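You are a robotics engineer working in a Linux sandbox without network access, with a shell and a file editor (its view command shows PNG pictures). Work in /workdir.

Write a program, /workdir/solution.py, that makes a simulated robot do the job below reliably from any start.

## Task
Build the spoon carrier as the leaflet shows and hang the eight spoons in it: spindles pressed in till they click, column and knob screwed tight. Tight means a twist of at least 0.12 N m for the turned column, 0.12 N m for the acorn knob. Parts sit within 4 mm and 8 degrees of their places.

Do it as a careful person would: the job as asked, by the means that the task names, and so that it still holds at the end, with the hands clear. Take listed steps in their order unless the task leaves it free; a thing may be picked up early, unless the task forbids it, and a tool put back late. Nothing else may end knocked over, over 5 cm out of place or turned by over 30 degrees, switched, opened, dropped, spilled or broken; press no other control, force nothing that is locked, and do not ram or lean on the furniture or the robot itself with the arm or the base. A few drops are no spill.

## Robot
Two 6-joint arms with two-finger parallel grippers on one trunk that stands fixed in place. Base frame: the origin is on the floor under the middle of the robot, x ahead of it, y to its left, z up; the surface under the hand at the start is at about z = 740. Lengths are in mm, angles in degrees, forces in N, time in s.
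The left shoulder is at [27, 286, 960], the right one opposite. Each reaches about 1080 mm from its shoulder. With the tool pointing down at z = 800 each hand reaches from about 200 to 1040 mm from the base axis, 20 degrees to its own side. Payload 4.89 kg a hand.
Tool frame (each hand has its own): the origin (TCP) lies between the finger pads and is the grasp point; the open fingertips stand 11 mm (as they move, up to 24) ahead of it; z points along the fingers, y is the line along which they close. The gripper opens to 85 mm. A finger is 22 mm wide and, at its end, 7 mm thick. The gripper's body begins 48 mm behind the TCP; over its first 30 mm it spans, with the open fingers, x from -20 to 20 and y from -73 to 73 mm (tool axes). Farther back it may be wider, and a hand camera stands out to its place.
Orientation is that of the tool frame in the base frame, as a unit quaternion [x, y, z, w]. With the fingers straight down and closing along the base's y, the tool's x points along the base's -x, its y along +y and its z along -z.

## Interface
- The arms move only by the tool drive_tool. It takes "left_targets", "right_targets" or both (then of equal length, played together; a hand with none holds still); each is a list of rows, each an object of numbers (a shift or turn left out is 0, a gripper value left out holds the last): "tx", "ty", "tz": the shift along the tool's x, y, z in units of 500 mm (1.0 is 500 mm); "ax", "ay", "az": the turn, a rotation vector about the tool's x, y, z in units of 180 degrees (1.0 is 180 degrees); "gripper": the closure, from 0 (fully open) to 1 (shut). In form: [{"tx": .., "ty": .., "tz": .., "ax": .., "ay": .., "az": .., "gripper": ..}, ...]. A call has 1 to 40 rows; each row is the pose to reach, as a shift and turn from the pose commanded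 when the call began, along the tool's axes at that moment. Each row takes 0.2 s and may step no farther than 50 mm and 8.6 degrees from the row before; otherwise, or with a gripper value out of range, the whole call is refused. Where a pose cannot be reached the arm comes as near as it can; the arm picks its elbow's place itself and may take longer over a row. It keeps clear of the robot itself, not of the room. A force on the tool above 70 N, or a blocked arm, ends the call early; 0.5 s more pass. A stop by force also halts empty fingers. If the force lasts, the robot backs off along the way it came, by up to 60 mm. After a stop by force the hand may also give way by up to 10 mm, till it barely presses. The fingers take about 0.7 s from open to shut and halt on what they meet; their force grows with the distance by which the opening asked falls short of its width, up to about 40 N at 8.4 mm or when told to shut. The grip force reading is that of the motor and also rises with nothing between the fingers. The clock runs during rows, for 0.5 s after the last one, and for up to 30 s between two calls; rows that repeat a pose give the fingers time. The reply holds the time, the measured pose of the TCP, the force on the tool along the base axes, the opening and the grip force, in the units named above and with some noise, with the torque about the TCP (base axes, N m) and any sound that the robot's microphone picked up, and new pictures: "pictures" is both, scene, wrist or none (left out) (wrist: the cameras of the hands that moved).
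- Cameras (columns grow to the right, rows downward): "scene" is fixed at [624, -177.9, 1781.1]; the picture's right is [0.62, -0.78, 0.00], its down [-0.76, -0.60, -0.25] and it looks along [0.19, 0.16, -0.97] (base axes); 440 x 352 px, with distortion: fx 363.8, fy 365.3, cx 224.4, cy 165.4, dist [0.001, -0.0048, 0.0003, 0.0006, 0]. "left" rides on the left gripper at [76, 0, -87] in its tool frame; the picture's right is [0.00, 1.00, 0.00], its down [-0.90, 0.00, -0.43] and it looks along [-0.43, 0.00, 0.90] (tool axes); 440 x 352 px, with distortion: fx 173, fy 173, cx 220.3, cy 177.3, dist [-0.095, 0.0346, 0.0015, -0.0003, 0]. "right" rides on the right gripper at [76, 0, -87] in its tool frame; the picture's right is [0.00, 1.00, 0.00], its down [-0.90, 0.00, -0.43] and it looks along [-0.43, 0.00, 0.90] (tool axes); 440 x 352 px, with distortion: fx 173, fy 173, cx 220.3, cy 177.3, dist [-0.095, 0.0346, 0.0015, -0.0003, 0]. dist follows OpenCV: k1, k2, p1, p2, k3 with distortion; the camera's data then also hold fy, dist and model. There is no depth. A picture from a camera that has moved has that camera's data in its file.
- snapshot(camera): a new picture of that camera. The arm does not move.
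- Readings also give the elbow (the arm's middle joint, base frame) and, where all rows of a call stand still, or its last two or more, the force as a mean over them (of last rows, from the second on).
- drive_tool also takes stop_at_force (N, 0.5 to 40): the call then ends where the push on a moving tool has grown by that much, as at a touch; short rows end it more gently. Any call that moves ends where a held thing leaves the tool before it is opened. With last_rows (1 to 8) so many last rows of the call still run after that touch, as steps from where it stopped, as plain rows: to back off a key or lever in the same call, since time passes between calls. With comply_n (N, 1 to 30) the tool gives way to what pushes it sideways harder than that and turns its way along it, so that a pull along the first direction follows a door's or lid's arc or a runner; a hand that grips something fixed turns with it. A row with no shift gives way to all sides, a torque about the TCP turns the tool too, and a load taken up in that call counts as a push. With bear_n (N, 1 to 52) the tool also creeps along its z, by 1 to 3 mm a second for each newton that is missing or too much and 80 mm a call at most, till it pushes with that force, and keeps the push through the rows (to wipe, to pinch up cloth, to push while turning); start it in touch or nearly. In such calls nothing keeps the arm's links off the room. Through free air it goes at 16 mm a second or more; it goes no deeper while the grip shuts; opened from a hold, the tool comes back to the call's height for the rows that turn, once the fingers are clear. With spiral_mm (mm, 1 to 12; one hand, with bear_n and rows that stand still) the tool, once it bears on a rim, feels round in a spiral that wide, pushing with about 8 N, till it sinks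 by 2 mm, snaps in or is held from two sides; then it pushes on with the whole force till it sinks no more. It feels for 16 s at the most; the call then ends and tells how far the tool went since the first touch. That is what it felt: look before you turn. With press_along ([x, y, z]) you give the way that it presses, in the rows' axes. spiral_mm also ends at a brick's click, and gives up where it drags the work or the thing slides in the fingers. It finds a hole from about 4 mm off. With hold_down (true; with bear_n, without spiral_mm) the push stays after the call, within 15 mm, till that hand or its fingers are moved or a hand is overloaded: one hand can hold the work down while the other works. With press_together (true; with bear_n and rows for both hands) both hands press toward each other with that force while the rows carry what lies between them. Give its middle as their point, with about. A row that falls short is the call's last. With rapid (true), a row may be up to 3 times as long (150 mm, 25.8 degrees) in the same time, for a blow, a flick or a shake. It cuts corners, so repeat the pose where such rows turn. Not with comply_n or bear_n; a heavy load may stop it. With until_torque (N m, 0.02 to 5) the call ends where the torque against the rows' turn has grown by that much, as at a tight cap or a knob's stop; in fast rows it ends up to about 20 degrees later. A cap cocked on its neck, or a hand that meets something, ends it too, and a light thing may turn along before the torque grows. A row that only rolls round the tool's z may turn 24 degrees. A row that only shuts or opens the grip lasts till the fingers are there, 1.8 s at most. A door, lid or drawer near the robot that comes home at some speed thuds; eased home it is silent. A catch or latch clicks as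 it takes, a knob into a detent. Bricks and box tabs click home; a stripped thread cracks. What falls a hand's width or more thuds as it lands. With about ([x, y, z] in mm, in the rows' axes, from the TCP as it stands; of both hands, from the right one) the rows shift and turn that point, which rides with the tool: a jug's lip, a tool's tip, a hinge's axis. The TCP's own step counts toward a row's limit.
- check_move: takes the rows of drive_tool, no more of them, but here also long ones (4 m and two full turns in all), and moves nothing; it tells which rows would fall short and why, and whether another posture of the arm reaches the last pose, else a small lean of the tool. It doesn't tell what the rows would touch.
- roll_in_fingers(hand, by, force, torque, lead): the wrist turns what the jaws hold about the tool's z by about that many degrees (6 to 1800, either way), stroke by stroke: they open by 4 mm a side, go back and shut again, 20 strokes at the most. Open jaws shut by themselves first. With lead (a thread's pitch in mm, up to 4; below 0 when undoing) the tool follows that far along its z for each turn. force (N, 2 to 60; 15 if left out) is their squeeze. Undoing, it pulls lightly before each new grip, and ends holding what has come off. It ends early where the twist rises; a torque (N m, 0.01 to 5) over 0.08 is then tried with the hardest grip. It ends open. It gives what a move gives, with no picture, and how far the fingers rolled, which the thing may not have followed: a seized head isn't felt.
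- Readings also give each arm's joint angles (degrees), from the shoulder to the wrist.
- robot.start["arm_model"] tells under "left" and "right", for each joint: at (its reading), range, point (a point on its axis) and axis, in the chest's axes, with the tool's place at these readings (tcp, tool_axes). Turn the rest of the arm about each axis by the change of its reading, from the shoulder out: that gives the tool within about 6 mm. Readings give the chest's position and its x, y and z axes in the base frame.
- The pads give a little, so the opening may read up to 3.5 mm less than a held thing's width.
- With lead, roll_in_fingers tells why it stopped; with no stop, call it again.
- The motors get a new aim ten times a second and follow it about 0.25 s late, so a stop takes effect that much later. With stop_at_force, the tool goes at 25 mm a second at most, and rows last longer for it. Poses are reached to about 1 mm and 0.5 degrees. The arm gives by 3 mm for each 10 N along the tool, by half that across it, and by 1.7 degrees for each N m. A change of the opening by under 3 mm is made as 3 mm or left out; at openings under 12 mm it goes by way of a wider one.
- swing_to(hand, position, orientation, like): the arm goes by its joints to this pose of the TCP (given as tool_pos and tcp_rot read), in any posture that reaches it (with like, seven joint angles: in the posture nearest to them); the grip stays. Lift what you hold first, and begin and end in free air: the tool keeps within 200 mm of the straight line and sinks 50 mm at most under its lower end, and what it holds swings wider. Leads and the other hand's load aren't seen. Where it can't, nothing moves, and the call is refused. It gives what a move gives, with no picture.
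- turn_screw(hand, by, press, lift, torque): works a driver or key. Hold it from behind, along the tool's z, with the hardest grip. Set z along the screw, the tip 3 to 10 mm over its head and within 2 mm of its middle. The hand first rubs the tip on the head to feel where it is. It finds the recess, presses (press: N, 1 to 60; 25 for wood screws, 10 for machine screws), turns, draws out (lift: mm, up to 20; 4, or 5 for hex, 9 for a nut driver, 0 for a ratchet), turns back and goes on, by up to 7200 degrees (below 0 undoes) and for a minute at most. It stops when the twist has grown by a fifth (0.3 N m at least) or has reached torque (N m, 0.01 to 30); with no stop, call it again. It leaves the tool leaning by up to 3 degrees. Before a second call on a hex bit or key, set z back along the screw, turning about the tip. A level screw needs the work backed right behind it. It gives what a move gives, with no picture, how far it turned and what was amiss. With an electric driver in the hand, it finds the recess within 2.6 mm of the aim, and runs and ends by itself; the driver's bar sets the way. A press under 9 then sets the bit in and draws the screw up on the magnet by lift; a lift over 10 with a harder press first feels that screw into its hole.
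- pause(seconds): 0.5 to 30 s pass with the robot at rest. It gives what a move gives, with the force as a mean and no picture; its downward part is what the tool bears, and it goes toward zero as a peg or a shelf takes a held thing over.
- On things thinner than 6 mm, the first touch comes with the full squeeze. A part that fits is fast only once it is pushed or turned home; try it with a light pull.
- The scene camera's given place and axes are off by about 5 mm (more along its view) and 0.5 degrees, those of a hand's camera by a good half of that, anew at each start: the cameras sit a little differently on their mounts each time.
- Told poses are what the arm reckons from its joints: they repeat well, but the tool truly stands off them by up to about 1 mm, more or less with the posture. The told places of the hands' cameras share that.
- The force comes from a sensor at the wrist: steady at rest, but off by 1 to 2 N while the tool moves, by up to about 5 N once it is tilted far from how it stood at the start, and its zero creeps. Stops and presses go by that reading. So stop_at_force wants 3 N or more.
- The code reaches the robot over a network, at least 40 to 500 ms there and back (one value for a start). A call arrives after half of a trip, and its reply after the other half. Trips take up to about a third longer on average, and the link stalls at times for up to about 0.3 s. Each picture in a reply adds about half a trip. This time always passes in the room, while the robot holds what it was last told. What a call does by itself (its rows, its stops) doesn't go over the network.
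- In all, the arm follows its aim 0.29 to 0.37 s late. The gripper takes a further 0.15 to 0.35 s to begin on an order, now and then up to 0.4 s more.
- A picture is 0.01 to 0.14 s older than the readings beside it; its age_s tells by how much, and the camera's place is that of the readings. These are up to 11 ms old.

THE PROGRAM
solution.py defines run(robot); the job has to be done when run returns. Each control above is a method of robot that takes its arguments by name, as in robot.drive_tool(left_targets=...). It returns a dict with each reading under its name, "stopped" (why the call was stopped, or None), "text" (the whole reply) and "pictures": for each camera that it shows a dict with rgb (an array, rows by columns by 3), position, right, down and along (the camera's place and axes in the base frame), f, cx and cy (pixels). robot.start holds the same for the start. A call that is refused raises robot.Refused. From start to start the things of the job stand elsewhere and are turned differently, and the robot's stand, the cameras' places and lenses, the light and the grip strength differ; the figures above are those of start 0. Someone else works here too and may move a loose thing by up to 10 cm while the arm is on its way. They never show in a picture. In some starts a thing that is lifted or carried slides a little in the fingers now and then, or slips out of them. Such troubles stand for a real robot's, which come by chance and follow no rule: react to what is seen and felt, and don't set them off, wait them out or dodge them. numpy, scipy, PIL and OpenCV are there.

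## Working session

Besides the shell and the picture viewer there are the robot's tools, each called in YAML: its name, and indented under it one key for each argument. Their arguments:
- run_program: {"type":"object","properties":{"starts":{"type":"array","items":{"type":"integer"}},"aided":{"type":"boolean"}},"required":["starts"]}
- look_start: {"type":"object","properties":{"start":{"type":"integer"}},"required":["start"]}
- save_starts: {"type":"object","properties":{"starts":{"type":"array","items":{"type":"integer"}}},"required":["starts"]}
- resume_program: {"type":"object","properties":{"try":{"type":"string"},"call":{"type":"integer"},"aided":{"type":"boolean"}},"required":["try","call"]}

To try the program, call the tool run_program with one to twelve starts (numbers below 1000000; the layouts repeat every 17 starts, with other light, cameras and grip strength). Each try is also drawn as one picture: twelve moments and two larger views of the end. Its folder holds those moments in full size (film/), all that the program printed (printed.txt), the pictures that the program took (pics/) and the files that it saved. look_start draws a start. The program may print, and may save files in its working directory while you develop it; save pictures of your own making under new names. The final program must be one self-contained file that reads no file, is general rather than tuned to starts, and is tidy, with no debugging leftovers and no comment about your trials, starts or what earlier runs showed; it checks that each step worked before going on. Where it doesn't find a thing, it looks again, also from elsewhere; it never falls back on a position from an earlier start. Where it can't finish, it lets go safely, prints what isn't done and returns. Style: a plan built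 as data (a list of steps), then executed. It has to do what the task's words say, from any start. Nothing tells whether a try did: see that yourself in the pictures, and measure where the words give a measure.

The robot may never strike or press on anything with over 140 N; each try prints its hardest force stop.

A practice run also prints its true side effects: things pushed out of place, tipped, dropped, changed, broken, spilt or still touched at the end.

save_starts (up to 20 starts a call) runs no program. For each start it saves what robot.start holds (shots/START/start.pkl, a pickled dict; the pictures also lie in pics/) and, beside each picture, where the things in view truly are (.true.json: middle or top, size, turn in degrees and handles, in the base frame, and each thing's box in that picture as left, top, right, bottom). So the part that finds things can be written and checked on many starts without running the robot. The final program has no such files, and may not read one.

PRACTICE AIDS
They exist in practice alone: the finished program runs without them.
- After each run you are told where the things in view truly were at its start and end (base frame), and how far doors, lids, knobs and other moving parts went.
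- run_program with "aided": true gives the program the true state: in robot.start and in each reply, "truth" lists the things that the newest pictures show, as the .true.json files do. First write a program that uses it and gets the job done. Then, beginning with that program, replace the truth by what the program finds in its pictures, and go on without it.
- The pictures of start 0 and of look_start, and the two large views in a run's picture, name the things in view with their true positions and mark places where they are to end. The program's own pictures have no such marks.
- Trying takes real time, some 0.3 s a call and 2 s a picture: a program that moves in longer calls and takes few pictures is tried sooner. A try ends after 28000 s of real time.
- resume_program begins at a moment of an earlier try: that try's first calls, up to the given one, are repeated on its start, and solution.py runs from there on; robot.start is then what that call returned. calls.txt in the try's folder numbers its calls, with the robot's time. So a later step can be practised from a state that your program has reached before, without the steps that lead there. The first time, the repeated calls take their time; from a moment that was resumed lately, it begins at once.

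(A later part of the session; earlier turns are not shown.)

View /workdir/tmp/m.png

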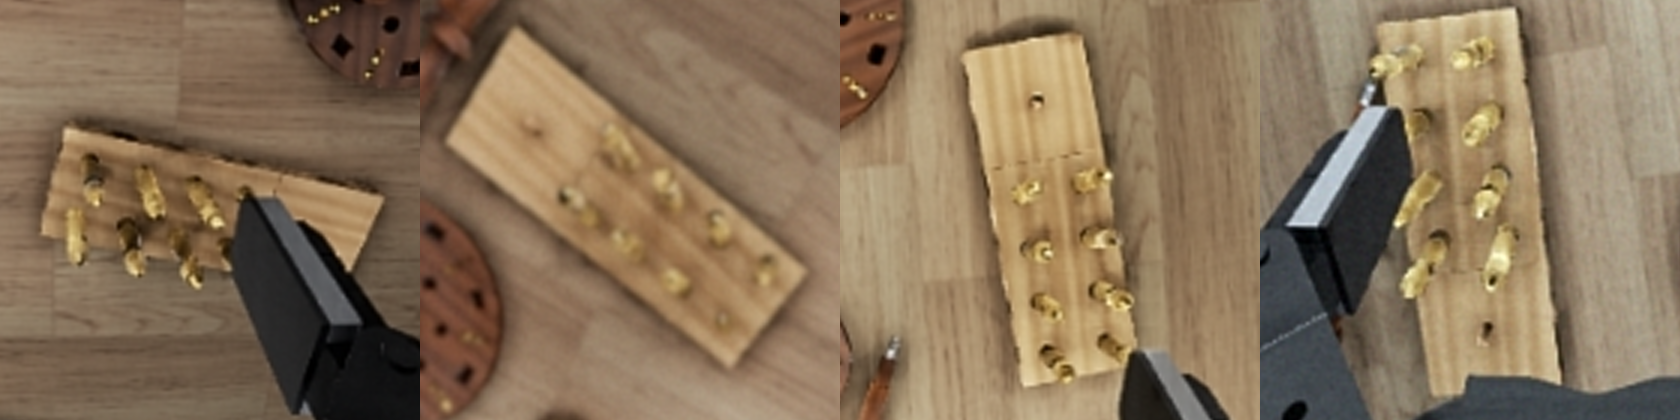

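```bash
cd /workdir && wc -l src/*.py && cat src/a_base.py src/b_robot.py src/c_view.py
```

```text
  105 src/a_base.py
   93 src/b_robot.py
  163 src/c_view.py
  275 src/d_parts.py
  185 src/e_fit.py
  300 src/f_plan.py
  121 src/g_arm.py
  420 src/h_job.py
 1662 total
"""Builds the spoon carrier from its leaflet and hangs the eight spoons in it.

Lengths are in mm, angles in degrees, forces in N. A pose is a 4 x 4 matrix, and
the geometry functions take stacks of poses as well. Each part has its origin at
the middle of its lower end and its z along its axis.
"""
import copy
import itertools
from dataclasses import dataclass, field, replace

import cv2
import numpy as np
from scipy.ndimage import map_coordinates
from scipy.optimize import least_squares, linear_sum_assignment
from scipy.spatial import cKDTree
from scipy.spatial.transform import Rotation

TABLE = 740.0
HANDS = {"left": 1.0, "right": -1.0}
X, Y, Z = np.eye(3)
RANDOM = np.random.default_rng(0)


class Trouble(Exception):
    """An attempt went wrong; the step may be tried again."""


# ---------------------------------------------------------------- poses

def norm(v):
    return np.linalg.norm(v, axis=-1)


def unit(v):
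    return v / np.maximum(norm(v), 1e-9)[..., None]


def dot(a, b):
    return (a * b).sum(-1)


def pose(place=(0, 0, 0), axes=np.eye(3)):
    place, axes = np.asarray(place, float), np.asarray(axes, float)
    out = np.zeros(np.broadcast_shapes(place.shape[:-1], axes.shape[:-2]) + (4, 4))
    out[..., :3, :3], out[..., :3, 3], out[..., 3, 3] = axes, place, 1
    return out


def spin(vector):
    """The pose turned by a rotation vector."""
    vector = np.asarray(vector, float)
    axes = Rotation.from_rotvec(np.radians(vector).reshape(-1, 3)).as_matrix()
    return pose(axes=axes.reshape(vector.shape[:-1] + (3, 3)))


def turn(axis, angle):
    return spin(np.multiply.outer(angle, axis))


def shift(axis, length):
    return pose(np.multiply.outer(length, axis))


def inverse(T):
    axes = np.swapaxes(T[..., :3, :3], -1, -2)
    return pose(-(axes @ T[..., :3, 3:])[..., 0], axes)


def at(T):
    return T[..., :3, 3]


def apply(T, points):
    return points @ np.swapaxes(T[..., :3, :3], -1, -2) + T[..., None, :3, 3]


def rotation_vector(T):
    vector = Rotation.from_matrix(T[..., :3, :3].reshape(-1, 3, 3)).as_rotvec(degrees=True)
    return vector.reshape(T.shape[:-2] + (3,))


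def bearing(v):
    return np.degrees(np.arctan2(v[..., 1], v[..., 0]))


def slant(v):
    """The angle between a unit vector and the vertical."""
    return np.degrees(np.arccos(np.clip(v[..., 2], -1, 1)))


def wrap(angle, period=360):
    return (angle + period / 2) % period - period / 2


def grid(*ranges):
    """All combinations of the given values, one array for each range."""
    return [a.ravel() for a in np.meshgrid(*ranges, indexing="ij")]


def ring(radius, height, count=24, start=0.0):
    a = np.radians(start + np.arange(count) * 360 / count)
    return np.stack([radius * np.cos(a), radius * np.sin(a), np.full(count, float(height))], -1)


DOWN = turn(Y, 180)


# ---------------------------------------------------------------- the robot's build

CAMERA = np.array([76.0, 0.0, -87.0])
LINK_RADIUS = 72.0
JOINT_LOW = np.array([-165, -90, 8, -60, 12, -172.0])
JOINT_HIGH = np.array([165, 108, 158, 268, 165, 172.0])


def fingertip(gap):
    """How far the fingertips stand ahead of the TCP."""
    return np.sqrt(57.5 ** 2 - (gap / 2 - 5.5) ** 2) - 33


def corners(xs, ys, zs):
    return np.stack(grid(xs, ys, zs), -1).astype(float)


def finger_pieces(gap):
    """Convex pieces that cover the gripper as its own camera sees it."""
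    tip, half = fingertip(gap), gap / 2
    pad = corners([-11, 11], [half, half + 8], [tip, tip - 38])
    heel = corners([-14, 14], [half + 1, half + 22], [tip - 41, tip - 50])
    links = np.r_[heel, corners([-14, 14], [4, 70], [-62])]
    finger = [pad, np.r_[pad[1::2], heel, corners([-8, 8], [half + 12], [tip - 15])], links]
    return finger + [piece * [1, -1, 1] for piece in finger] + [corners([-20, 20], [-45, 45], [-52, -62])]


def hand_spheres(gap):
    """Spheres (x, y, z, radius) that cover the gripper and its camera."""
    tip, half = fingertip(gap), gap / 2
    finger = [(x, half + 4, tip - back, 4) for x in (-7, 0, 7) for back in (4, 11, 18)]
    finger += [(x, half + 7, tip - back, 7) for x in (-4, 4) for back in (25, 34)]
    finger += [(0, y, z, 14) for y, z in np.linspace((half + 12, tip - 47), (44 + 0.35 * half, -56), 3)]
    finger += [(0, 26, -68, 22), (0, 42 + 0.25 * half, -68, 22)]
    side = finger + [(-42, 8, -93, 17), (-42, 8, -111, 17)]
    body = [(0, 0, -68, 22), (0, 0, -112, 40), (0, 0, -150, 44), (0, 0, -195, 48), (52, 0, -114, 16), (84, 0, -99, 29)]
    return np.r_[side, np.multiply(side, (1, -1, 1, 1)), body]


def shoulder(hand):
    return np.array([60, 420 * HANDS[hand], 960])


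@dataclass
class Posture:
    """How an arm stands for a stack of tool poses."""
    possible: np.ndarray
    strain: np.ndarray
    roll: np.ndarray
    links: np.ndarray


def posture(hand, tools):
    side, way = HANDS[hand], tools[..., :3, 2]
    wrist = at(tools) - 242 * way - shoulder(hand)
    swing = np.radians(bearing(wrist)) + side * np.arcsin(np.minimum(134 / norm(wrist[..., :2]), 1))
    out = np.stack([np.cos(swing), np.sin(swing), 0 * swing], -1)
    across = np.cross(Z, out)
    link = unit(np.cross(way, across))
    knuckle = wrist - 100 * link
    ahead, up = dot(knuckle, out), knuckle[..., 2]
    stretch = np.hypot(ahead, up)
    bend = np.arccos(np.clip((stretch ** 2 - 425 ** 2 - 392 ** 2) / (2 * 425 * 392), -1, 1))
    lift = np.arctan2(ahead, up) - np.arctan2(392 * np.sin(bend), 425 + 392 * np.cos(bend))
    pitch = lift + bend - np.arctan2(dot(link, out), link[..., 2])
    roll = -side * np.arctan2(dot(np.cross(tools[..., :3, 0], link), way), -dot(link, tools[..., :3, 0]))
    angles = np.degrees(np.stack([-side * swing, lift, bend, pitch + np.pi / 2,
                                  np.pi / 2 + side * np.arcsin(dot(way, across).clip(-1, 1)), roll], -1))
    angles[..., 3] = wrap(angles[..., 3] - 104) + 104
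    spare = np.minimum(angles - JOINT_LOW, JOINT_HIGH - angles)
    elbow = 425 * (np.sin(lift)[..., None] * out + np.cos(lift)[..., None] * Z)
    forearm = ahead[..., None] * out + up[..., None] * Z
    links = [wrist, knuckle, (wrist + knuckle) / 2, (knuckle + forearm) / 2]
    links += [forearm + t * (elbow - forearm) for t in (0, 0.15, 0.3, 0.45, 0.6)]
    strain = ((1 - spare / (25, 10, 22, 25, 30, 12)).clip(0) ** 2).sum(-1) * 2
    return Posture((spare > 0).all(-1), strain, angles[..., 5], np.stack(links, -2) + shoulder(hand))


def between(hand, start, end, stride=None, swing=None, shares=None):
    """Poses on the straight way from start to end, rolling the way that the wrist allows."""
    axis = np.cross(start[:3, 2], end[:3, 2])
    tilt = unit(axis) * np.degrees(np.arctan2(norm(axis), start[:3, 2] @ end[:3, 2]))
    twist = bearing((inverse(spin(tilt) @ start) @ end)[:3, 0])
    rolls = posture(hand, np.array([start, end])).roll
    twist += 360 * round((HANDS[hand] * (rolls[0] - rolls[1]) - twist) / 360)
    if shares is None:
        count = max(1, norm(at(end) - at(start)) / stride, np.hypot(norm(tilt), twist) / swing)
        shares = np.linspace(0, 1, int(np.ceil(count)) + 1)[1:]
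    poses = turn(tilt, shares) @ start @ turn(Z, shares * twist)
    poses[:, :3, 3] = at(start) + np.outer(shares, at(end) - at(start))
    return poses


# ---------------------------------------------------------------- pictures

AREA = (560.0, 1240.0, -720.0, 780.0)


def blur(image, sigma):
    return cv2.GaussianBlur(image, (0, 0), sigma) if sigma > 0.3 else image


def lookup(image, uv):
    """The image's values at pixel positions of any shape; zero outside."""
    flat = np.ascontiguousarray(uv, np.float32).reshape(-1, uv.shape[-2], 2)
    values = cv2.remap(image, flat, None, cv2.INTER_LINEAR)
    return values.reshape(uv.shape[:-1] + image.shape[2:])


def plane(area, height, cell):
    """The points of a level raster: rows along x, columns along y."""
    x, y = np.meshgrid(np.arange(*area[:2], cell), np.arange(*area[2:], cell), indexing="ij")
    return np.stack([x, y, np.full_like(x, height)], -1)


class View:
    """One picture of a hand camera, as maps of how much each pixel looks like a material."""

    def __init__(self, picture, tool, gap, trim=np.zeros(6), table_colour=None):
        self.picture, self.tool = picture, tool
        self.rgb = picture["rgb"].astype(np.float32)
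        self.set_trim(trim)
        fingers = self.silhouette([apply(tool, piece) for piece in finger_pieces(gap)])
        self.open = 1 - cv2.dilate(fingers, np.ones((5, 5) if trim.any() else (13, 13)))
        uv = self.project(plane((640, 1080, -650, 700), TABLE, 10))
        seen = lookup(self.rgb, uv)[lookup(self.open, uv) > 0.9]
        seen = seen / seen.mean(1, keepdims=True).clip(1)
        if table_colour is None:
            table_colour = np.median(seen, 0)
        for _ in range(8):
            alike = seen[norm(seen - table_colour) < 0.06]
            table_colour = np.median(alike, 0) if len(alike) > 30 else table_colour
        self.table_colour = table_colour
        even = self.rgb / table_colour.astype(np.float32)
        grey = even.mean(2)
        light = blur(grey * self.open, 5) / (blur(self.open, 5) + 1e-3) + 10
        red, yellow = (even[..., 0] - even[..., 1]) / light, (even[..., 1] - even[..., 2]) / light
        bright = grey / light - 1
        self.grey = grey
        self.maps = {
            "walnut": np.clip((red - 0.6 * yellow) / 0.17, -0.3, 1),
            "boxwood": np.clip((yellow - 0.8 * np.abs(red)) / 0.25, -0.3, 1),
            "pine": np.clip((yellow - 0.5 * red + 0.15 * bright) / 0.13, -0.3, 1),
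            "cherry": np.clip((red + yellow) / 0.3, -0.3, 1),
            "paper": np.clip(-(red + yellow) / 0.3, 0, 1),
            "paint": red - blur(red, 4),
            "brass": np.clip((blur(yellow - 0.5 * red, 0.8) - blur(yellow - 0.5 * red, 3.5)) / 0.12, -0.3, 1.5),
            "table": 1 - np.clip(np.hypot(blur(red, 1), blur(yellow, 1)) / 0.07 - 1.2, 0, 1),
        }

    def set_trim(self, trim):
        """Corrects the camera's told pose by a shift and a turn in its own axes."""
        told = pose(self.picture["position"],
                    np.transpose([self.picture[k] for k in ("right", "down", "along")]))
        self.camera = told @ pose(trim[:3]) @ spin(trim[3:])
        self.eye = at(self.camera)

    def project(self, points):
        p = self.picture
        q = (points - self.eye) @ self.camera[:3, :3]
        depth = np.maximum(q[..., 2], 0.4 * np.hypot(q[..., 0], q[..., 1]) + 1e-6)
        x, y = q[..., 0] / depth, q[..., 1] / depth
        r2 = x * x + y * y
        k1, k2, p1, p2, k3 = p["dist"]
        gain = np.maximum(1 + r2 * (k1 + r2 * (k2 + r2 * k3)), 0.7)
        return np.stack([p["cx"] + p["f"] * (x * gain + 2 * p1 * x * y + p2 * (r2 + 2 * x * x)),
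                         p["cy"] + p["fy"] * (y * gain + 2 * p2 * x * y + p1 * (r2 + 2 * y * y))], -1)

    def silhouette(self, pieces, zoom=1):
        mask = np.zeros(np.multiply(self.rgb.shape[:2], zoom), np.float32)
        for piece in pieces:
            corners = ((self.project(piece) + 0.5) * zoom - 0.5) * 16
            cv2.fillConvexPoly(mask, cv2.convexHull(corners.round().astype(np.int32)), 1, shift=4)
        return mask

    def without(self, things):
        """The same picture with the things blanked out."""
        view = copy.copy(self)
        hidden = self.silhouette([piece for thing in things for piece in moved(thing.kind.pieces, thing.pose)])
        view.open = self.open * (1 - cv2.dilate(hidden, np.ones((5, 5))))
        return view

    def outline(self, pieces):
        """Samples of a body's outline: the body's point, the pixels from it to the edge, the edge's normal."""
        zoom = 3
        mask = self.silhouette(pieces, zoom).astype(np.uint8)
        points, pixels, normals = np.concatenate(pieces), [np.zeros((0, 2))], [np.zeros((0, 2))]
        loops = [c[:, 0] for c in cv2.findContours(mask, cv2.RETR_EXTERNAL, cv2.CHAIN_APPROX_NONE)[0]]
        stride = max(3, sum(map(len, loops)) // 140)
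        for loop in loops:
            along = unit(np.roll(loop, -4, 0) - np.roll(loop, 4, 0))[::stride]
            pixels.append((loop[::stride] + 0.5) / zoom - 0.5)
            normals.append(along[:, ::-1] * [-1, 1])
        pixels, normals = np.concatenate(pixels), np.concatenate(normals)
        projected = self.project(points)
        nearest = cKDTree(projected).query(pixels)[1]
        return points[nearest], pixels - projected[nearest], normals


def calibrate(views):
    """Finds how a hand camera sits on its mount: the table's grain must coincide in all its views."""
    cell, tile, search = 2.0, 32, 8
    raster = plane(AREA, TABLE, cell)
    trim = np.zeros(6)
    for _ in range(2):
        grains = []
        for view in views:
            view.set_trim(trim)
            uv = view.project(raster)
            steep = unit(view.eye - raster)[..., 2] > 0.62
            bare = (lookup(view.maps["table"] * view.open, uv) > 0.7) & steep
            bare = cv2.erode(bare.astype(np.float32), np.ones((5, 5)))
            shade = np.log(lookup(view.grey, uv) + 10)
            grain = blur(shade, 0.9) - blur(shade * bare, 3.5) / (blur(bare, 3.5) + 1e-4)
            grains.append((np.tanh(grain / 0.04) * bare, bare))
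        matches = []
        corners = grid(*[np.arange(search, n - tile - search, tile * 3 // 4) for n in raster.shape[:2]])
        for (a, b), (i, j) in itertools.product(itertools.combinations(range(len(views)), 2), zip(*corners)):
            patch = np.s_[i:i + tile, j:j + tile]
            if (grains[a][1][patch] * grains[b][1][patch]).mean() < 0.6:
                continue
            around = grains[b][0][i - search:i + tile + search, j - search:j + tile + search]
            likeness = cv2.matchTemplate(around, grains[a][0][patch], cv2.TM_CCOEFF_NORMED)
            _, best, _, (col, row) = cv2.minMaxLoc(likeness)
            if best < 0.5 or not (0 < row < 2 * search and 0 < col < 2 * search):
                continue
            c = likeness[row - 1:row + 2, col - 1:col + 2]
            cross = (c[0, 2] + c[2, 0] - c[0, 0] - c[2, 2]) / 4
            curve = np.array([[2 * best - c[0, 1] - c[2, 1], cross], [cross, 2 * best - c[1, 0] - c[1, 2]]])
            if np.linalg.eigvalsh(curve)[0] < 0.005:
                continue
            offset = np.linalg.solve(curve, [(c[2, 1] - c[0, 1]) / 2, (c[1, 2] - c[1, 0]) / 2])
            middle = raster[i + tile // 2, j + tile // 2]
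            other = middle + np.append(offset + [row - search, col - search], 0) * cell
            matches.append((a, b, middle, other, np.linalg.cholesky(curve / (1.1 - best)).T))
        if len(matches) < 25:
            raise Trouble("too little of the table was seen to calibrate a camera")
        first, second, here, there, weight = map(np.array, zip(*matches))
        cameras = np.array([view.camera for view in views])
        told = cameras @ inverse(pose(trim[:3]) @ spin(trim[3:]))
        rays = [apply(inverse(cameras[k]), p[:, None])[:, 0] for k, p in ((first, here), (second, there))]

        def mismatch(guess):
            ends = []
            for k, ray in zip((first, second), rays):
                camera = (told @ pose(guess[:3]) @ spin(guess[3:]))[k]
                way = (camera[:, :3, :3] @ ray[..., None])[..., 0]
                ends.append(at(camera) + way * ((TABLE - at(camera)[:, 2]) / way[:, 2])[:, None])
            return np.r_[(weight @ (ends[0] - ends[1])[:, :2, None]).ravel(), guess * ([0.1] * 3 + [1] * 3)]

        trim = least_squares(mismatch, trim, loss="cauchy", f_scale=0.5).x
    for view in views:
        view.set_trim(trim)
    return trim
```

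```bash
cd /workdir && cat src/d_parts.py src/e_fit.py
```

```text
# ---------------------------------------------------------------- the things

@dataclass
class Layer:
    """What is seen of one material: the outline of convex pieces, or small spots."""
    material: str
    pieces: list = field(default_factory=list)
    spots: np.ndarray = None
    weight: float = 1.0


@dataclass
class Grasp:
    """The tool's pose in a part's frame, the width gripped and the opening to come with.

    Only a firm grasp will do for setting the part into the carrier.
    """
    pose: np.ndarray
    width: float
    opening: float
    cost: float = 0
    firm: bool = True


@dataclass(eq=False)
class Kind:
    """A sort of thing.

    solids: upright blocks (half length, half width, radius around them, bottom, top) that contain it.
    slack: how far a fit may shift and turn it at rest; sure: the score from which it counts as seen.
    rests: its poses above a point of the table; period: the turn after which it looks the same (0: any).
    """
    name: str
    layers: list
    solids: list
    slack: tuple
    sure: float
    rests: list = field(default_factory=lambda: [pose()])
    period: float = 0
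    grasps: list = field(default_factory=list)

    def __post_init__(self):
        self.material = self.layers[0].material
        self.pieces = [piece for layer in self.layers for piece in layer.pieces]
        points = np.concatenate(self.pieces)
        self.points = points[np.unique((points // 11).astype(int), axis=0, return_index=True)[1]]
        self.length = points[:, 2].max()
        self.middle = shift(Z, self.length / 2)
        self.size = norm(points - at(self.middle)).max()
        self.slender = self.length > 2 * norm(points[:, :2]).max()
        self.turns = turn(Z, np.arange(0, 360, self.period or 15))


@dataclass(eq=False)
class Thing:
    """A thing where it was last known to be; one that stands in another moves with it."""
    kind: Kind
    local: np.ndarray
    holder: object = None
    lost: bool = False
    seen_by: set = field(default_factory=set)

    @property
    def pose(self):
        return self.local if self.holder is None else self.holder.pose @ self.local

    @property
    def middle(self):
        return at(self.pose @ self.kind.middle)

    @property
    def root(self):
        return self.holder.root if isinstance(self.holder, Thing) else self

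    def put(self, T, holder=None, lost=False):
        self.local, self.holder, self.lost = T if holder is None else inverse(holder.pose) @ T, holder, lost


@dataclass(eq=False)
class Seat:
    """A place for a part in a holder, or on the table if there is none.

    The part comes in from rise above it, can first touch at depth above it, and is in within play of it.
    """
    holder: Thing
    local: np.ndarray
    rise: float = 40
    depth: float = 8
    play: float = 20

    @property
    def pose(self):
        return self.local if self.holder is None else self.holder.pose @ self.local

    @property
    def in_carrier(self):
        return self.holder is not None and self.holder.root.kind is FOOT


def distance(things, points, far):
    """From each point to the nearest of the things, up to far."""
    flat = points.reshape(-1, 3)
    out, far = np.full(len(flat), np.inf), np.broadcast_to(far, points.shape[:-1]).ravel()
    low = flat[:, 2] - far
    for thing in things:
        T = thing.pose
        near = np.flatnonzero(low < apply(T, thing.kind.points)[:, 2].max() + 10)
        near = near[norm(flat[near] - thing.middle) < thing.kind.size + far[near]]
        if not len(near):
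            continue
        local = (flat[near] - at(T)) @ T[:3, :3]
        for length, width, radius, bottom, top in thing.kind.solids:
            beside = (norm((np.abs(local[:, :2]) - (length, width)).clip(0)) - radius).clip(0)
            over = np.maximum(bottom - local[:, 2], local[:, 2] - top).clip(0)
            out[near] = np.minimum(out[near], np.hypot(beside, over))
    return np.minimum(out, far).reshape(points.shape[:-1])


def lathe(*profile, squash=1.0):
    """The convex pieces of a turned body from its (height, radius) pairs."""
    count = 4 * int(max(4, max(r for _, r in profile) / 6))
    return [np.concatenate([ring(r, s, count) for s, r in np.linspace(a, b, 2 + int(abs(b[0] - a[0]) / 12))])
            * [squash, 1, 1] for a, b in zip(profile, profile[1:])]


def slab(xs, ys, zs):
    """A box as one convex piece, with points along its edges."""
    limits = (xs, ys, zs)
    return [np.concatenate([corners(*[np.linspace(*r, 2 + int((r[1] - r[0]) / 10)) if i == k else r
                                      for i, r in enumerate(limits)]) for k in range(3)])]


def moved(pieces, *poses):
    return [apply(T, piece) for T in poses for piece in pieces]


def circles(radii, height, start):
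    return np.concatenate([ring(r, height, 8, start) for r in radii])


def lying(height, length):
    """The rest of a thing on its side, with its -x up."""
    return shift(Z, height) @ turn(Y, 90) @ shift(Z, -length / 2)


def grasp(tilt, height, width, ahead, aside=0, room=16, **more):
    """The part's axis, at height, passes through (aside, 0, ahead) of a tool that leans from it by tilt."""
    return Grasp(shift(Z, height) @ turn(Y, tilt) @ DOWN @ pose((-aside, 0, -ahead)), width, width + room, **more)


def side_grasps(height, width, depth, cost, firm=False):
    """Grasps of a lying part with fingers that reach only depth below its axis, if need be with their corners."""
    holds = []
    for tilt, sign in itertools.product((35, 46, 58, 72, 88, 108, 128, 145), (-1, 1)):
        sine, cosine = np.sin(np.radians(tilt)), np.cos(np.radians(tilt))
        aside = max(11 - (depth - min(0.6 * depth, 3) * sine) / abs(cosine), 0)
        ahead = fingertip(width) - (depth - (11 - aside) * abs(cosine)) / sine
        holds.append(grasp(tilt * sign, height, width, ahead, aside * np.sign(sign * cosine), room=10 + depth / 2,
                           cost=cost + abs(tilt - 55) / 30 + aside / 4, firm=firm))
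    return holds


def askew(holds, height, angle):
    """The same grasps of a lying part, turned either way about the vertical."""
    turns = shift(Z, height) @ turn(X, [-angle, angle]) @ shift(Z, -height)
    return [replace(hold, pose=T @ hold.pose, cost=hold.cost + 8) for hold in holds for T in turns]


def either_way(holds):
    """The grasps, and the same ones with the hand's camera on the other side."""
    return holds + [replace(hold, pose=hold.pose @ turn(Z, 180), cost=hold.cost + 4) for hold in holds]


def hub_grasps(*tilts):
    return [grasp(t, 12 + abs(t) / 33, 30, 23.7, -np.clip(t / 2, -9, 9), cost=abs(t - tilts[0]) / 15) for t in tilts]


FOOT = Kind(
    "foot",
    [Layer("walnut", lathe((7.5, 58.6), (12.5, 58.6)) + lathe((12.5, 20), (36, 20))),
     Layer("paper", lathe((36, 4), (52, 4)), weight=0.5)],
    solids=[(0, 0, 62, 0, 14), (0, 0, 20, 0, 36), (0, 0, 4, 0, 52)], slack=(4, 4, 0, 0, 0, 0), sure=0.27,
    grasps=[grasp(t, 29, 40, 12, -4 * np.sign(t), room=20, cost=abs(t) / 30) for t in (0, 15, 28, 40, -15, -28)])

COLUMN = Kind(
    "column",
    [Layer("walnut", lathe((0, 15), (9, 15), (15, 11), (22, 12.5), (31, 13.3), (40, 12.8), (52, 10.5), (62, 9.5),
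                           (66, 11), (68, 10), (76, 15), (79, 15), (79, 7), (141, 7), (141, 5.2), (162, 5.2))),
     Layer("paper", lathe((162, 4), (177, 4)), weight=0.2)],
    solids=[(0, 0, 15, 0, 79), (0, 0, 7, 79, 141), (0, 0, 5, 141, 177)], slack=(12, 4, 5, 0, 5, 4), sure=0.22,
    rests=[lying(15, 177), lying(28, 177)],
    grasps=[hold for height, width, cost in ((34, 27, 0), (102, 14, 1), (152, 10.5, 6), (170, 9, 8), (6, 30, 6))
            for depth in (12.5, 7.5)
            for hold in side_grasps(height, width, depth, cost + 0.5 * (12.5 - depth), firm=height == 34)])

SLOTTED = Kind(
    "slotted wheel",
    [Layer("walnut", lathe((0, 82.5), (10, 82.5)) + lathe((10, 15), (22, 15))),
     Layer("brass", spots=circles((60, 68, 76), 10.5, 22.5))],
    solids=[(0, 0, 83, 0, 10), (0, 0, 15, 0, 22)], slack=(4, 4, 0, 0, 0, 7), sure=0.33, period=45,
    grasps=hub_grasps(33, 27, 42, 0))

SMALL = Kind(
    "small wheel",
    [Layer("walnut", lathe((0, 52), (10, 52)) + lathe((10, 15), (22, 15))),
     Layer("brass", spots=circles((28, 44), 10.5, 0))],
    solids=[(0, 0, 52, 0, 10), (0, 0, 15, 0, 22)], slack=(4, 4, 0, 0, 0, 7), sure=0.33, period=45,
    grasps=hub_grasps(0, 14, 28, -14))

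SPINDLE = Kind(
    "spindle",
    [Layer("boxwood", lathe((0, 4.5), (10, 4.5), (10, 6.5), (14, 5.5), (24, 7), (38, 4.5), (44, 6.5), (48, 4.5),
                            (52, 6.2), (58, 6.2), (61, 5), (61, 3.1), (66, 3.1), (69, 1.5)))],
    solids=[(0, 0, 6.5, 0, 61), (0, 0, 3, 61, 69)], slack=(4, 3, 0, 0, 0, 7), sure=0.17, rests=[lying(7, 69)],
    grasps=[grasp(t, 52, 12.5, 12.5, room=10, cost=abs(t) / 20) for t in (0, -10, 10, -20, 20, -30)]
    + side_grasps(50, 12.5, 5.5, 1) + side_grasps(24, 14, 5.5, 2) + side_grasps(10, 13, 5.5, 5))

KNOB = Kind(
    "knob",
    [Layer("boxwood", lathe((0, 12), (4, 12), (4, 8.5), (6, 8.5), (12.5, 13.5), (21.5, 13.5), (30, 8.8), (34, 2),
                            (38, 2)))],
    solids=[(0, 0, 13.6, 0, 29), (0, 0, 6, 29, 38)], slack=(4, 4, 0, 0, 0, 15), sure=0.17,
    rests=[pose(), lying(13.3, 38)],
    grasps=[grasp(t, 17, 27, 15, cost=abs(t) / 15) for t in (0, 15, -15)]
    + side_grasps(17, 27, 11.5, 0) + side_grasps(17, 27, 7, 3) + askew(side_grasps(17, 27, 8, 3), 17, 20))

BOWL = slab((-2.5, 2.5), (-10.5, 10.5), (85, 91)) + moved(
    lathe((91, 7), (96, 12.5), (103, 15), (109, 15.5), (116, 14.6), (123, 11.5), (128, 6.5), (130, 2), squash=0.26),
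    shift(X, -2))

PAINT = corners([0], [0], [28, 42, 56])

SPOON = Kind(
    "spoon",
    [Layer("boxwood", lathe((0, 3), (4, 6), (85, 6), squash=0.42) + BOWL)],
    solids=[(0, 3.5, 2.5, 0, 85), (0, 11.5, 4, 85, 130)], slack=(5, 3, 0, 0, 0, 4), sure=0.2,
    rests=[lying(4, 130), lying(4, 130) @ turn(Z, 180)], period=360,
    grasps=either_way([grasp(t, 108, 31, 12, 2, room=13, cost=abs(t + 5) / 20) for t in (-5, 6, -14, -22, -30, -38)]
                      + side_grasps(109, 31, 3.2, 2, firm=True)
                      + side_grasps(20, 12, 3.2, 3) + side_grasps(66, 12, 3.2, 3)))

BLOCK = Kind(
    "spindle block", [Layer("pine", slab((-120, 120), (-41.5, 41.5), (0, 15.5)))],
    solids=[(120, 42, 0, 0, 16), (80, 0, 4, 0, 28)], slack=(4, 4, 0, 0, 0, 3), sure=0.22, period=180)

RACK = Kind(
    "spoon rack", [Layer("cherry", slab((-48.4, 48.4), (-120.2, 120.2), (0, 109)))],
    solids=[(49, 121, 0, 0, 109)], slack=(4, 4, 0, 0, 0, 3), sure=0.17, period=180)

LEAFLET = Kind(
    "leaflet",
    [Layer("paper", slab((0, 3), (-210, 210), (0, 40)), weight=0.3),
     Layer("paper", slab((0, 3), (-210, 210), (0, 300)))],
    solids=[(4, 212, 0, 0, 310)], slack=(5, 35, 0, 0, 0, 2), sure=0.2, rests=[turn(Y, 30)], period=180)

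DISCS = (FOOT, SLOTTED, SMALL)
EIGHTHS = np.arange(8) * 45.0

# For each part: its holder in the carrier, its seats there, and their rise, depth and play.
ASSEMBLY = {
    COLUMN: (FOOT, [shift(Z, 41)], 32, 11, 4),
    SLOTTED: (FOOT, [shift(Z, 114.5)], 120, 98, 14),
    SPINDLE: (SLOTTED, pose(ring(41.5, 0, 8, 22.5)), 86, 10, 4.5),
    SMALL: (SLOTTED, [shift(Z, 61)], 60, 37, 4),
    KNOB: (FOOT, [shift(Z, 207)], 28, 6, 3),
    SPOON: (SLOTTED, turn(Z, EIGHTHS) @ pose((-70.5, 0, -76)), 106, 86, 15),
}

# The same for the parts that come standing in a holder; a spoon's hollow faces its -x.
SUPPLY = {
    SPINDLE: (BLOCK, pose(corners([-15, 23, 61, 99], [-21, 21], [7])), 82, 9, 4),
    SPOON: (RACK, pose(corners([-28, 28], [-84, -28, 28, 84], [24])), 108, 85, 15),
}


# ---------------------------------------------------------------- finding and measuring

def in_sight(view, points, others):
    """Which of the points none of the other things hides."""
    rays = points[:, None] + unit(view.eye - points)[:, None] * np.arange(4, 130, 5)[:, None]
    return distance(others, rays, 1).min(1) > 0


def fit(layers, start, views, spread, about, others=()):
    """Moves a model till its outlines and studs lie on the pictures; returns its pose and a score.

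    spread holds the uncertainty of the three shifts and three turns in the frame about.
    """
    spread = np.array(spread, float)
    free = spread > 0
    mean, cover = np.zeros(free.sum()), np.eye(free.sum())

    def poses(guesses):
        full = np.zeros((len(guesses), 6))
        full[:, free] = guesses * spread[free]
        return about @ pose(full[:, :3]) @ spin(full[:, 3:]) @ inverse(about) @ start

    for sigma, reach in ((2.2, 2.4), (1.2, 1.5), (0.7, 1.1)):
        now, probes = poses(mean[None])[0], []
        for view, layer in itertools.product(views, layers):
            if layer.pieces:
                points, offsets, normals = view.outline(moved(layer.pieces, now))
            else:
                points, offsets, normals = apply(now, layer.spots), np.zeros((len(layer.spots), 2)), None
            if not len(points):
                continue
            seen = (lookup(view.open, (view.project(points) + offsets)[None])[0] > 0.9) & in_sight(view, points, others)
            if seen.sum() >= 4:
                probes.append((view, blur(view.maps[layer.material], sigma if layer.pieces else sigma - 0.6),
                               apply(inverse(now), points[seen]), offsets[seen],
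                               None if normals is None else normals[seen] * reach, layer.weight * seen.mean()))
        if not probes:
            return start, 0.0
        evidence = sum(probe[-1] for probe in probes)

        def score(guesses):
            total, candidates = 0, poses(guesses)
            for view, image, points, offsets, across, weight in probes:
                uv = view.project(apply(candidates, points)) + offsets
                value = lookup(image, uv) if across is None else lookup(image, uv - across) - lookup(image, uv + across)
                total = total + weight * value.mean(1)
            return total / evidence

        for _ in range(6):
            guesses = RANDOM.multivariate_normal(mean, cover, 50 * len(mean))
            best = guesses[np.argsort(0.004 * dot(guesses, guesses) - score(guesses))[:6 * len(mean)]]
            cover = 0.3 * cover + 0.7 * (best - mean).T @ (best - mean) / len(best)
            mean = best.mean(0)
        cover = 2 * cover + 0.002 * np.eye(len(mean))
    return poses(mean[None])[0], float(score(mean[None])[0]) * min(1, evidence / (0.4 * min(len(views), 4)))


def upright(T):
    return slant(T[..., :3, 2]) < 45


def fit_level(kind, start, views, others):
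    """Fits a thing that rests on a level surface."""
    level = pose(at(start @ kind.middle)) @ turn(Z, bearing(start[:3, 1]) - 90)
    return fit(kind.layers, start, views, kind.slack, level, others)


def fit_freely(kind, start, views, others):
    """Fits a thing that may lie or lean in any way."""
    spread = (3, 3, 7, 5, 5, 20 * bool(kind.period)) if kind.slender else (8, 8, 12, 8, 8, 7 * bool(kind.period))
    return fit(kind.layers, start, views, spread, start @ kind.middle, others)


def level_map(views, material, raster):
    """How much each point of a raster looks like a material, over all views that show it."""
    total = weight = 0
    for view in views:
        uv = view.project(raster)
        share = lookup(view.open, uv) * unit(view.eye - raster)[..., 2] ** 6
        total, weight = total + share * lookup(view.maps[material], uv), weight + share
    return (total / (weight + 0.02)).astype(np.float32)


def template(pieces, half, cell, rim):
    """Weights that compare a body, seen from above, with a rim around it."""
    inside = np.zeros((2 * half + 1,) * 2, np.uint8)
    for piece in pieces:
        hull = cv2.convexHull(((piece[:, 1::-1] / cell + half) * 16).round().astype(np.int32))
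        cv2.fillConvexPoly(inside, hull, 1, shift=4)
    depth, away = (cv2.distanceTransform(mask, cv2.DIST_L2, 3) * cell for mask in (inside, 1 - inside))
    band, border = (depth > 0) & (depth < 4 * rim), (away > 0) & (away < rim)
    return (band / band.sum() - border / border.sum()).astype(np.float32)


def search(kind, views, others, area, rests=None, family=()):
    """The likeliest pose of a thing that rests within an area of the table, and its score."""
    cell, rim = (2.0, 7) if kind.material == "boxwood" else (3.0, 9)
    distinct = ({"walnut", "boxwood"}, {"walnut", "pine"})
    alike = [thing for thing in others if {kind.material, thing.kind.material} not in distinct]
    bare = [view.without(alike) for view in views]
    guesses = []
    for rest in rests or kind.rests:
        pieces = moved(kind.layers[0].pieces, rest)
        half = int((norm(np.concatenate(pieces)[:, :2]).max() + rim) / cell) + 2
        level = 0 if kind is LEAFLET else pieces[0][:, 2].max() if upright(rest) else at(rest)[2]
        raster = plane(np.add(area, np.multiply([-1, 1, -1, 1], half * cell)), TABLE + level, cell)
        image = level_map(bare, kind.material, raster)
        period = kind.period if upright(rest) else 360
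        yaws = np.zeros(1) if period < 90 else np.arange(-period / 2, period / 2, max(3, 200 / half))
        scores = np.array([cv2.matchTemplate(image, template(moved(pieces, turn(Z, yaw)), half, cell, rim),
                                             cv2.TM_CCORR) for yaw in yaws])
        nudges = turn(Z, [-15, 0, 15]) if period == 45 else shift(X, [-20, 0, 20]) if kind is COLUMN else [pose()]
        for _ in range(4):
            k, i, j = np.unravel_index(scores.argmax(), scores.shape)
            place = pose(raster[i + half, j + half] - level * Z) @ turn(Z, yaws[k])
            guesses += [(scores[k, i, j], place @ nudge @ rest) for nudge in nudges]
            similar = np.abs(wrap(yaws - yaws[k], max(period, 90))) < 40
            scores[similar, max(i - 10, 0):i + 11, max(j - 10, 0):j + 11] = -1
    best = max(score for score, _ in guesses)
    fits = [fit_level(kind, T, views, [*others, *family]) + (score,)
            for score, T in guesses if score >= min(best, 0.6 * best)]
    return max(fits, key=lambda f: f[1] + f[2] / 2)[:2]


def rods(kind, views, area):
    """Guesses for a slender thing in any pose: straight runs in space that show its material in all views."""
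    cell = 3.0 if area[3] - area[2] < 400 else 5.0
    space = np.array([plane(area, TABLE + height, cell) for height in np.arange(3, 210, cell)])
    total, weight = 0, 0.7
    for view in views:
        width = int(45 * view.picture["f"] / (view.eye[2] - TABLE)) | 1
        narrow = cv2.morphologyEx(blur(view.maps[kind.material].clip(0), 1), cv2.MORPH_TOPHAT, np.ones((width, width)))
        uv = view.project(space)
        total, weight = total + lookup(narrow * view.open, uv), weight + lookup(view.open, uv)
    volume = total / weight
    middles = space.reshape(-1, 3)[np.argsort(volume, None)[-2400::4]]
    heading, lean = grid(np.arange(0, 360, 7.5), np.arange(0, 91, 10))
    frames = turn(Z, heading) @ turn(Y, lean)
    along = np.linspace(-0.45, 0.45, 9)[:, None] * kind.length * frames[:, None, :3, 2]
    cells = ((middles[:, None, None] + along - space[0, 0, 0]) / cell)[..., [2, 0, 1]]
    scores = map_coordinates(volume, np.moveaxis(cells, -1, 0), order=0).mean(-1)
    guesses = []
    for _ in range(3):
        i, k = np.unravel_index(scores.argmax(), scores.shape)
        rolls = (0, 60, 120) if kind.period else (0,)
        guesses += [pose(middles[i]) @ frames[k] @ turn(Y, end) @ turn(Z, roll) @ inverse(kind.middle)
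                    for end in (0, 180)[:1 + (lean[k] > 25)] for roll in rolls]
        scores[norm(middles - middles[i]) < kind.length / 6] = -1
    return guesses


def filled(kind, T, views, others):
    """The share of a thing's axis that shows its material."""
    axis = apply(T, np.outer(np.linspace(0.06, 0.88, 12) * kind.length, Z))
    shown = seen = 0
    for view in views:
        uv = view.project(axis)[None]
        visible = in_sight(view, axis, others) * lookup(view.open, uv)[0]
        shown += visible @ (lookup(blur(view.maps[kind.material], 0.8), uv)[0] / 0.2).clip(0, 1)
        seen += visible.sum()
    return shown / max(seen, 12)


def facing(T, views, others):
    """Turns a spoon's pose over unless its painted side shows where that pose puts it."""
    vote = 0
    for view in views:
        spots = apply(T, PAINT)
        paint = lookup(view.maps["paint"], view.project(apply(T, PAINT + np.linspace(-4, 4, 5)[:, None, None] * Z)))
        seen = in_sight(view, spots, others) * lookup(view.open, view.project(spots)[None])[0]
        vote += (seen * (paint.max(0) - 0.12) * (unit(spots - view.eye) @ T[:3, 0])).sum()
    return T if vote >= 0 else T @ turn(Z, 180)


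def front_edge(views, things):
    """A frame on the table's front edge, its x pointing onto the table."""
    cell = 4.0
    raster = plane((500, 760, -500, 500), TABLE, cell)
    step = np.diff(blur(level_map([view.without(things) for view in views], "table", raster), 1.5), axis=0)
    xs, slopes = grid(np.arange(540, 720, 2.0), np.linspace(-0.2, 0.2, 41))
    rows = (xs[:, None] + slopes[:, None] * raster[0, :, 1] - raster[0, 0, 0]) / cell - 0.5
    best = lookup(step, np.stack(np.broadcast_arrays(np.arange(step.shape[1]), rows), -1)).sum(1).argmax()
    return pose((xs[best], 0, TABLE)) @ turn(Z, -np.degrees(np.arctan(slopes[best])))
```

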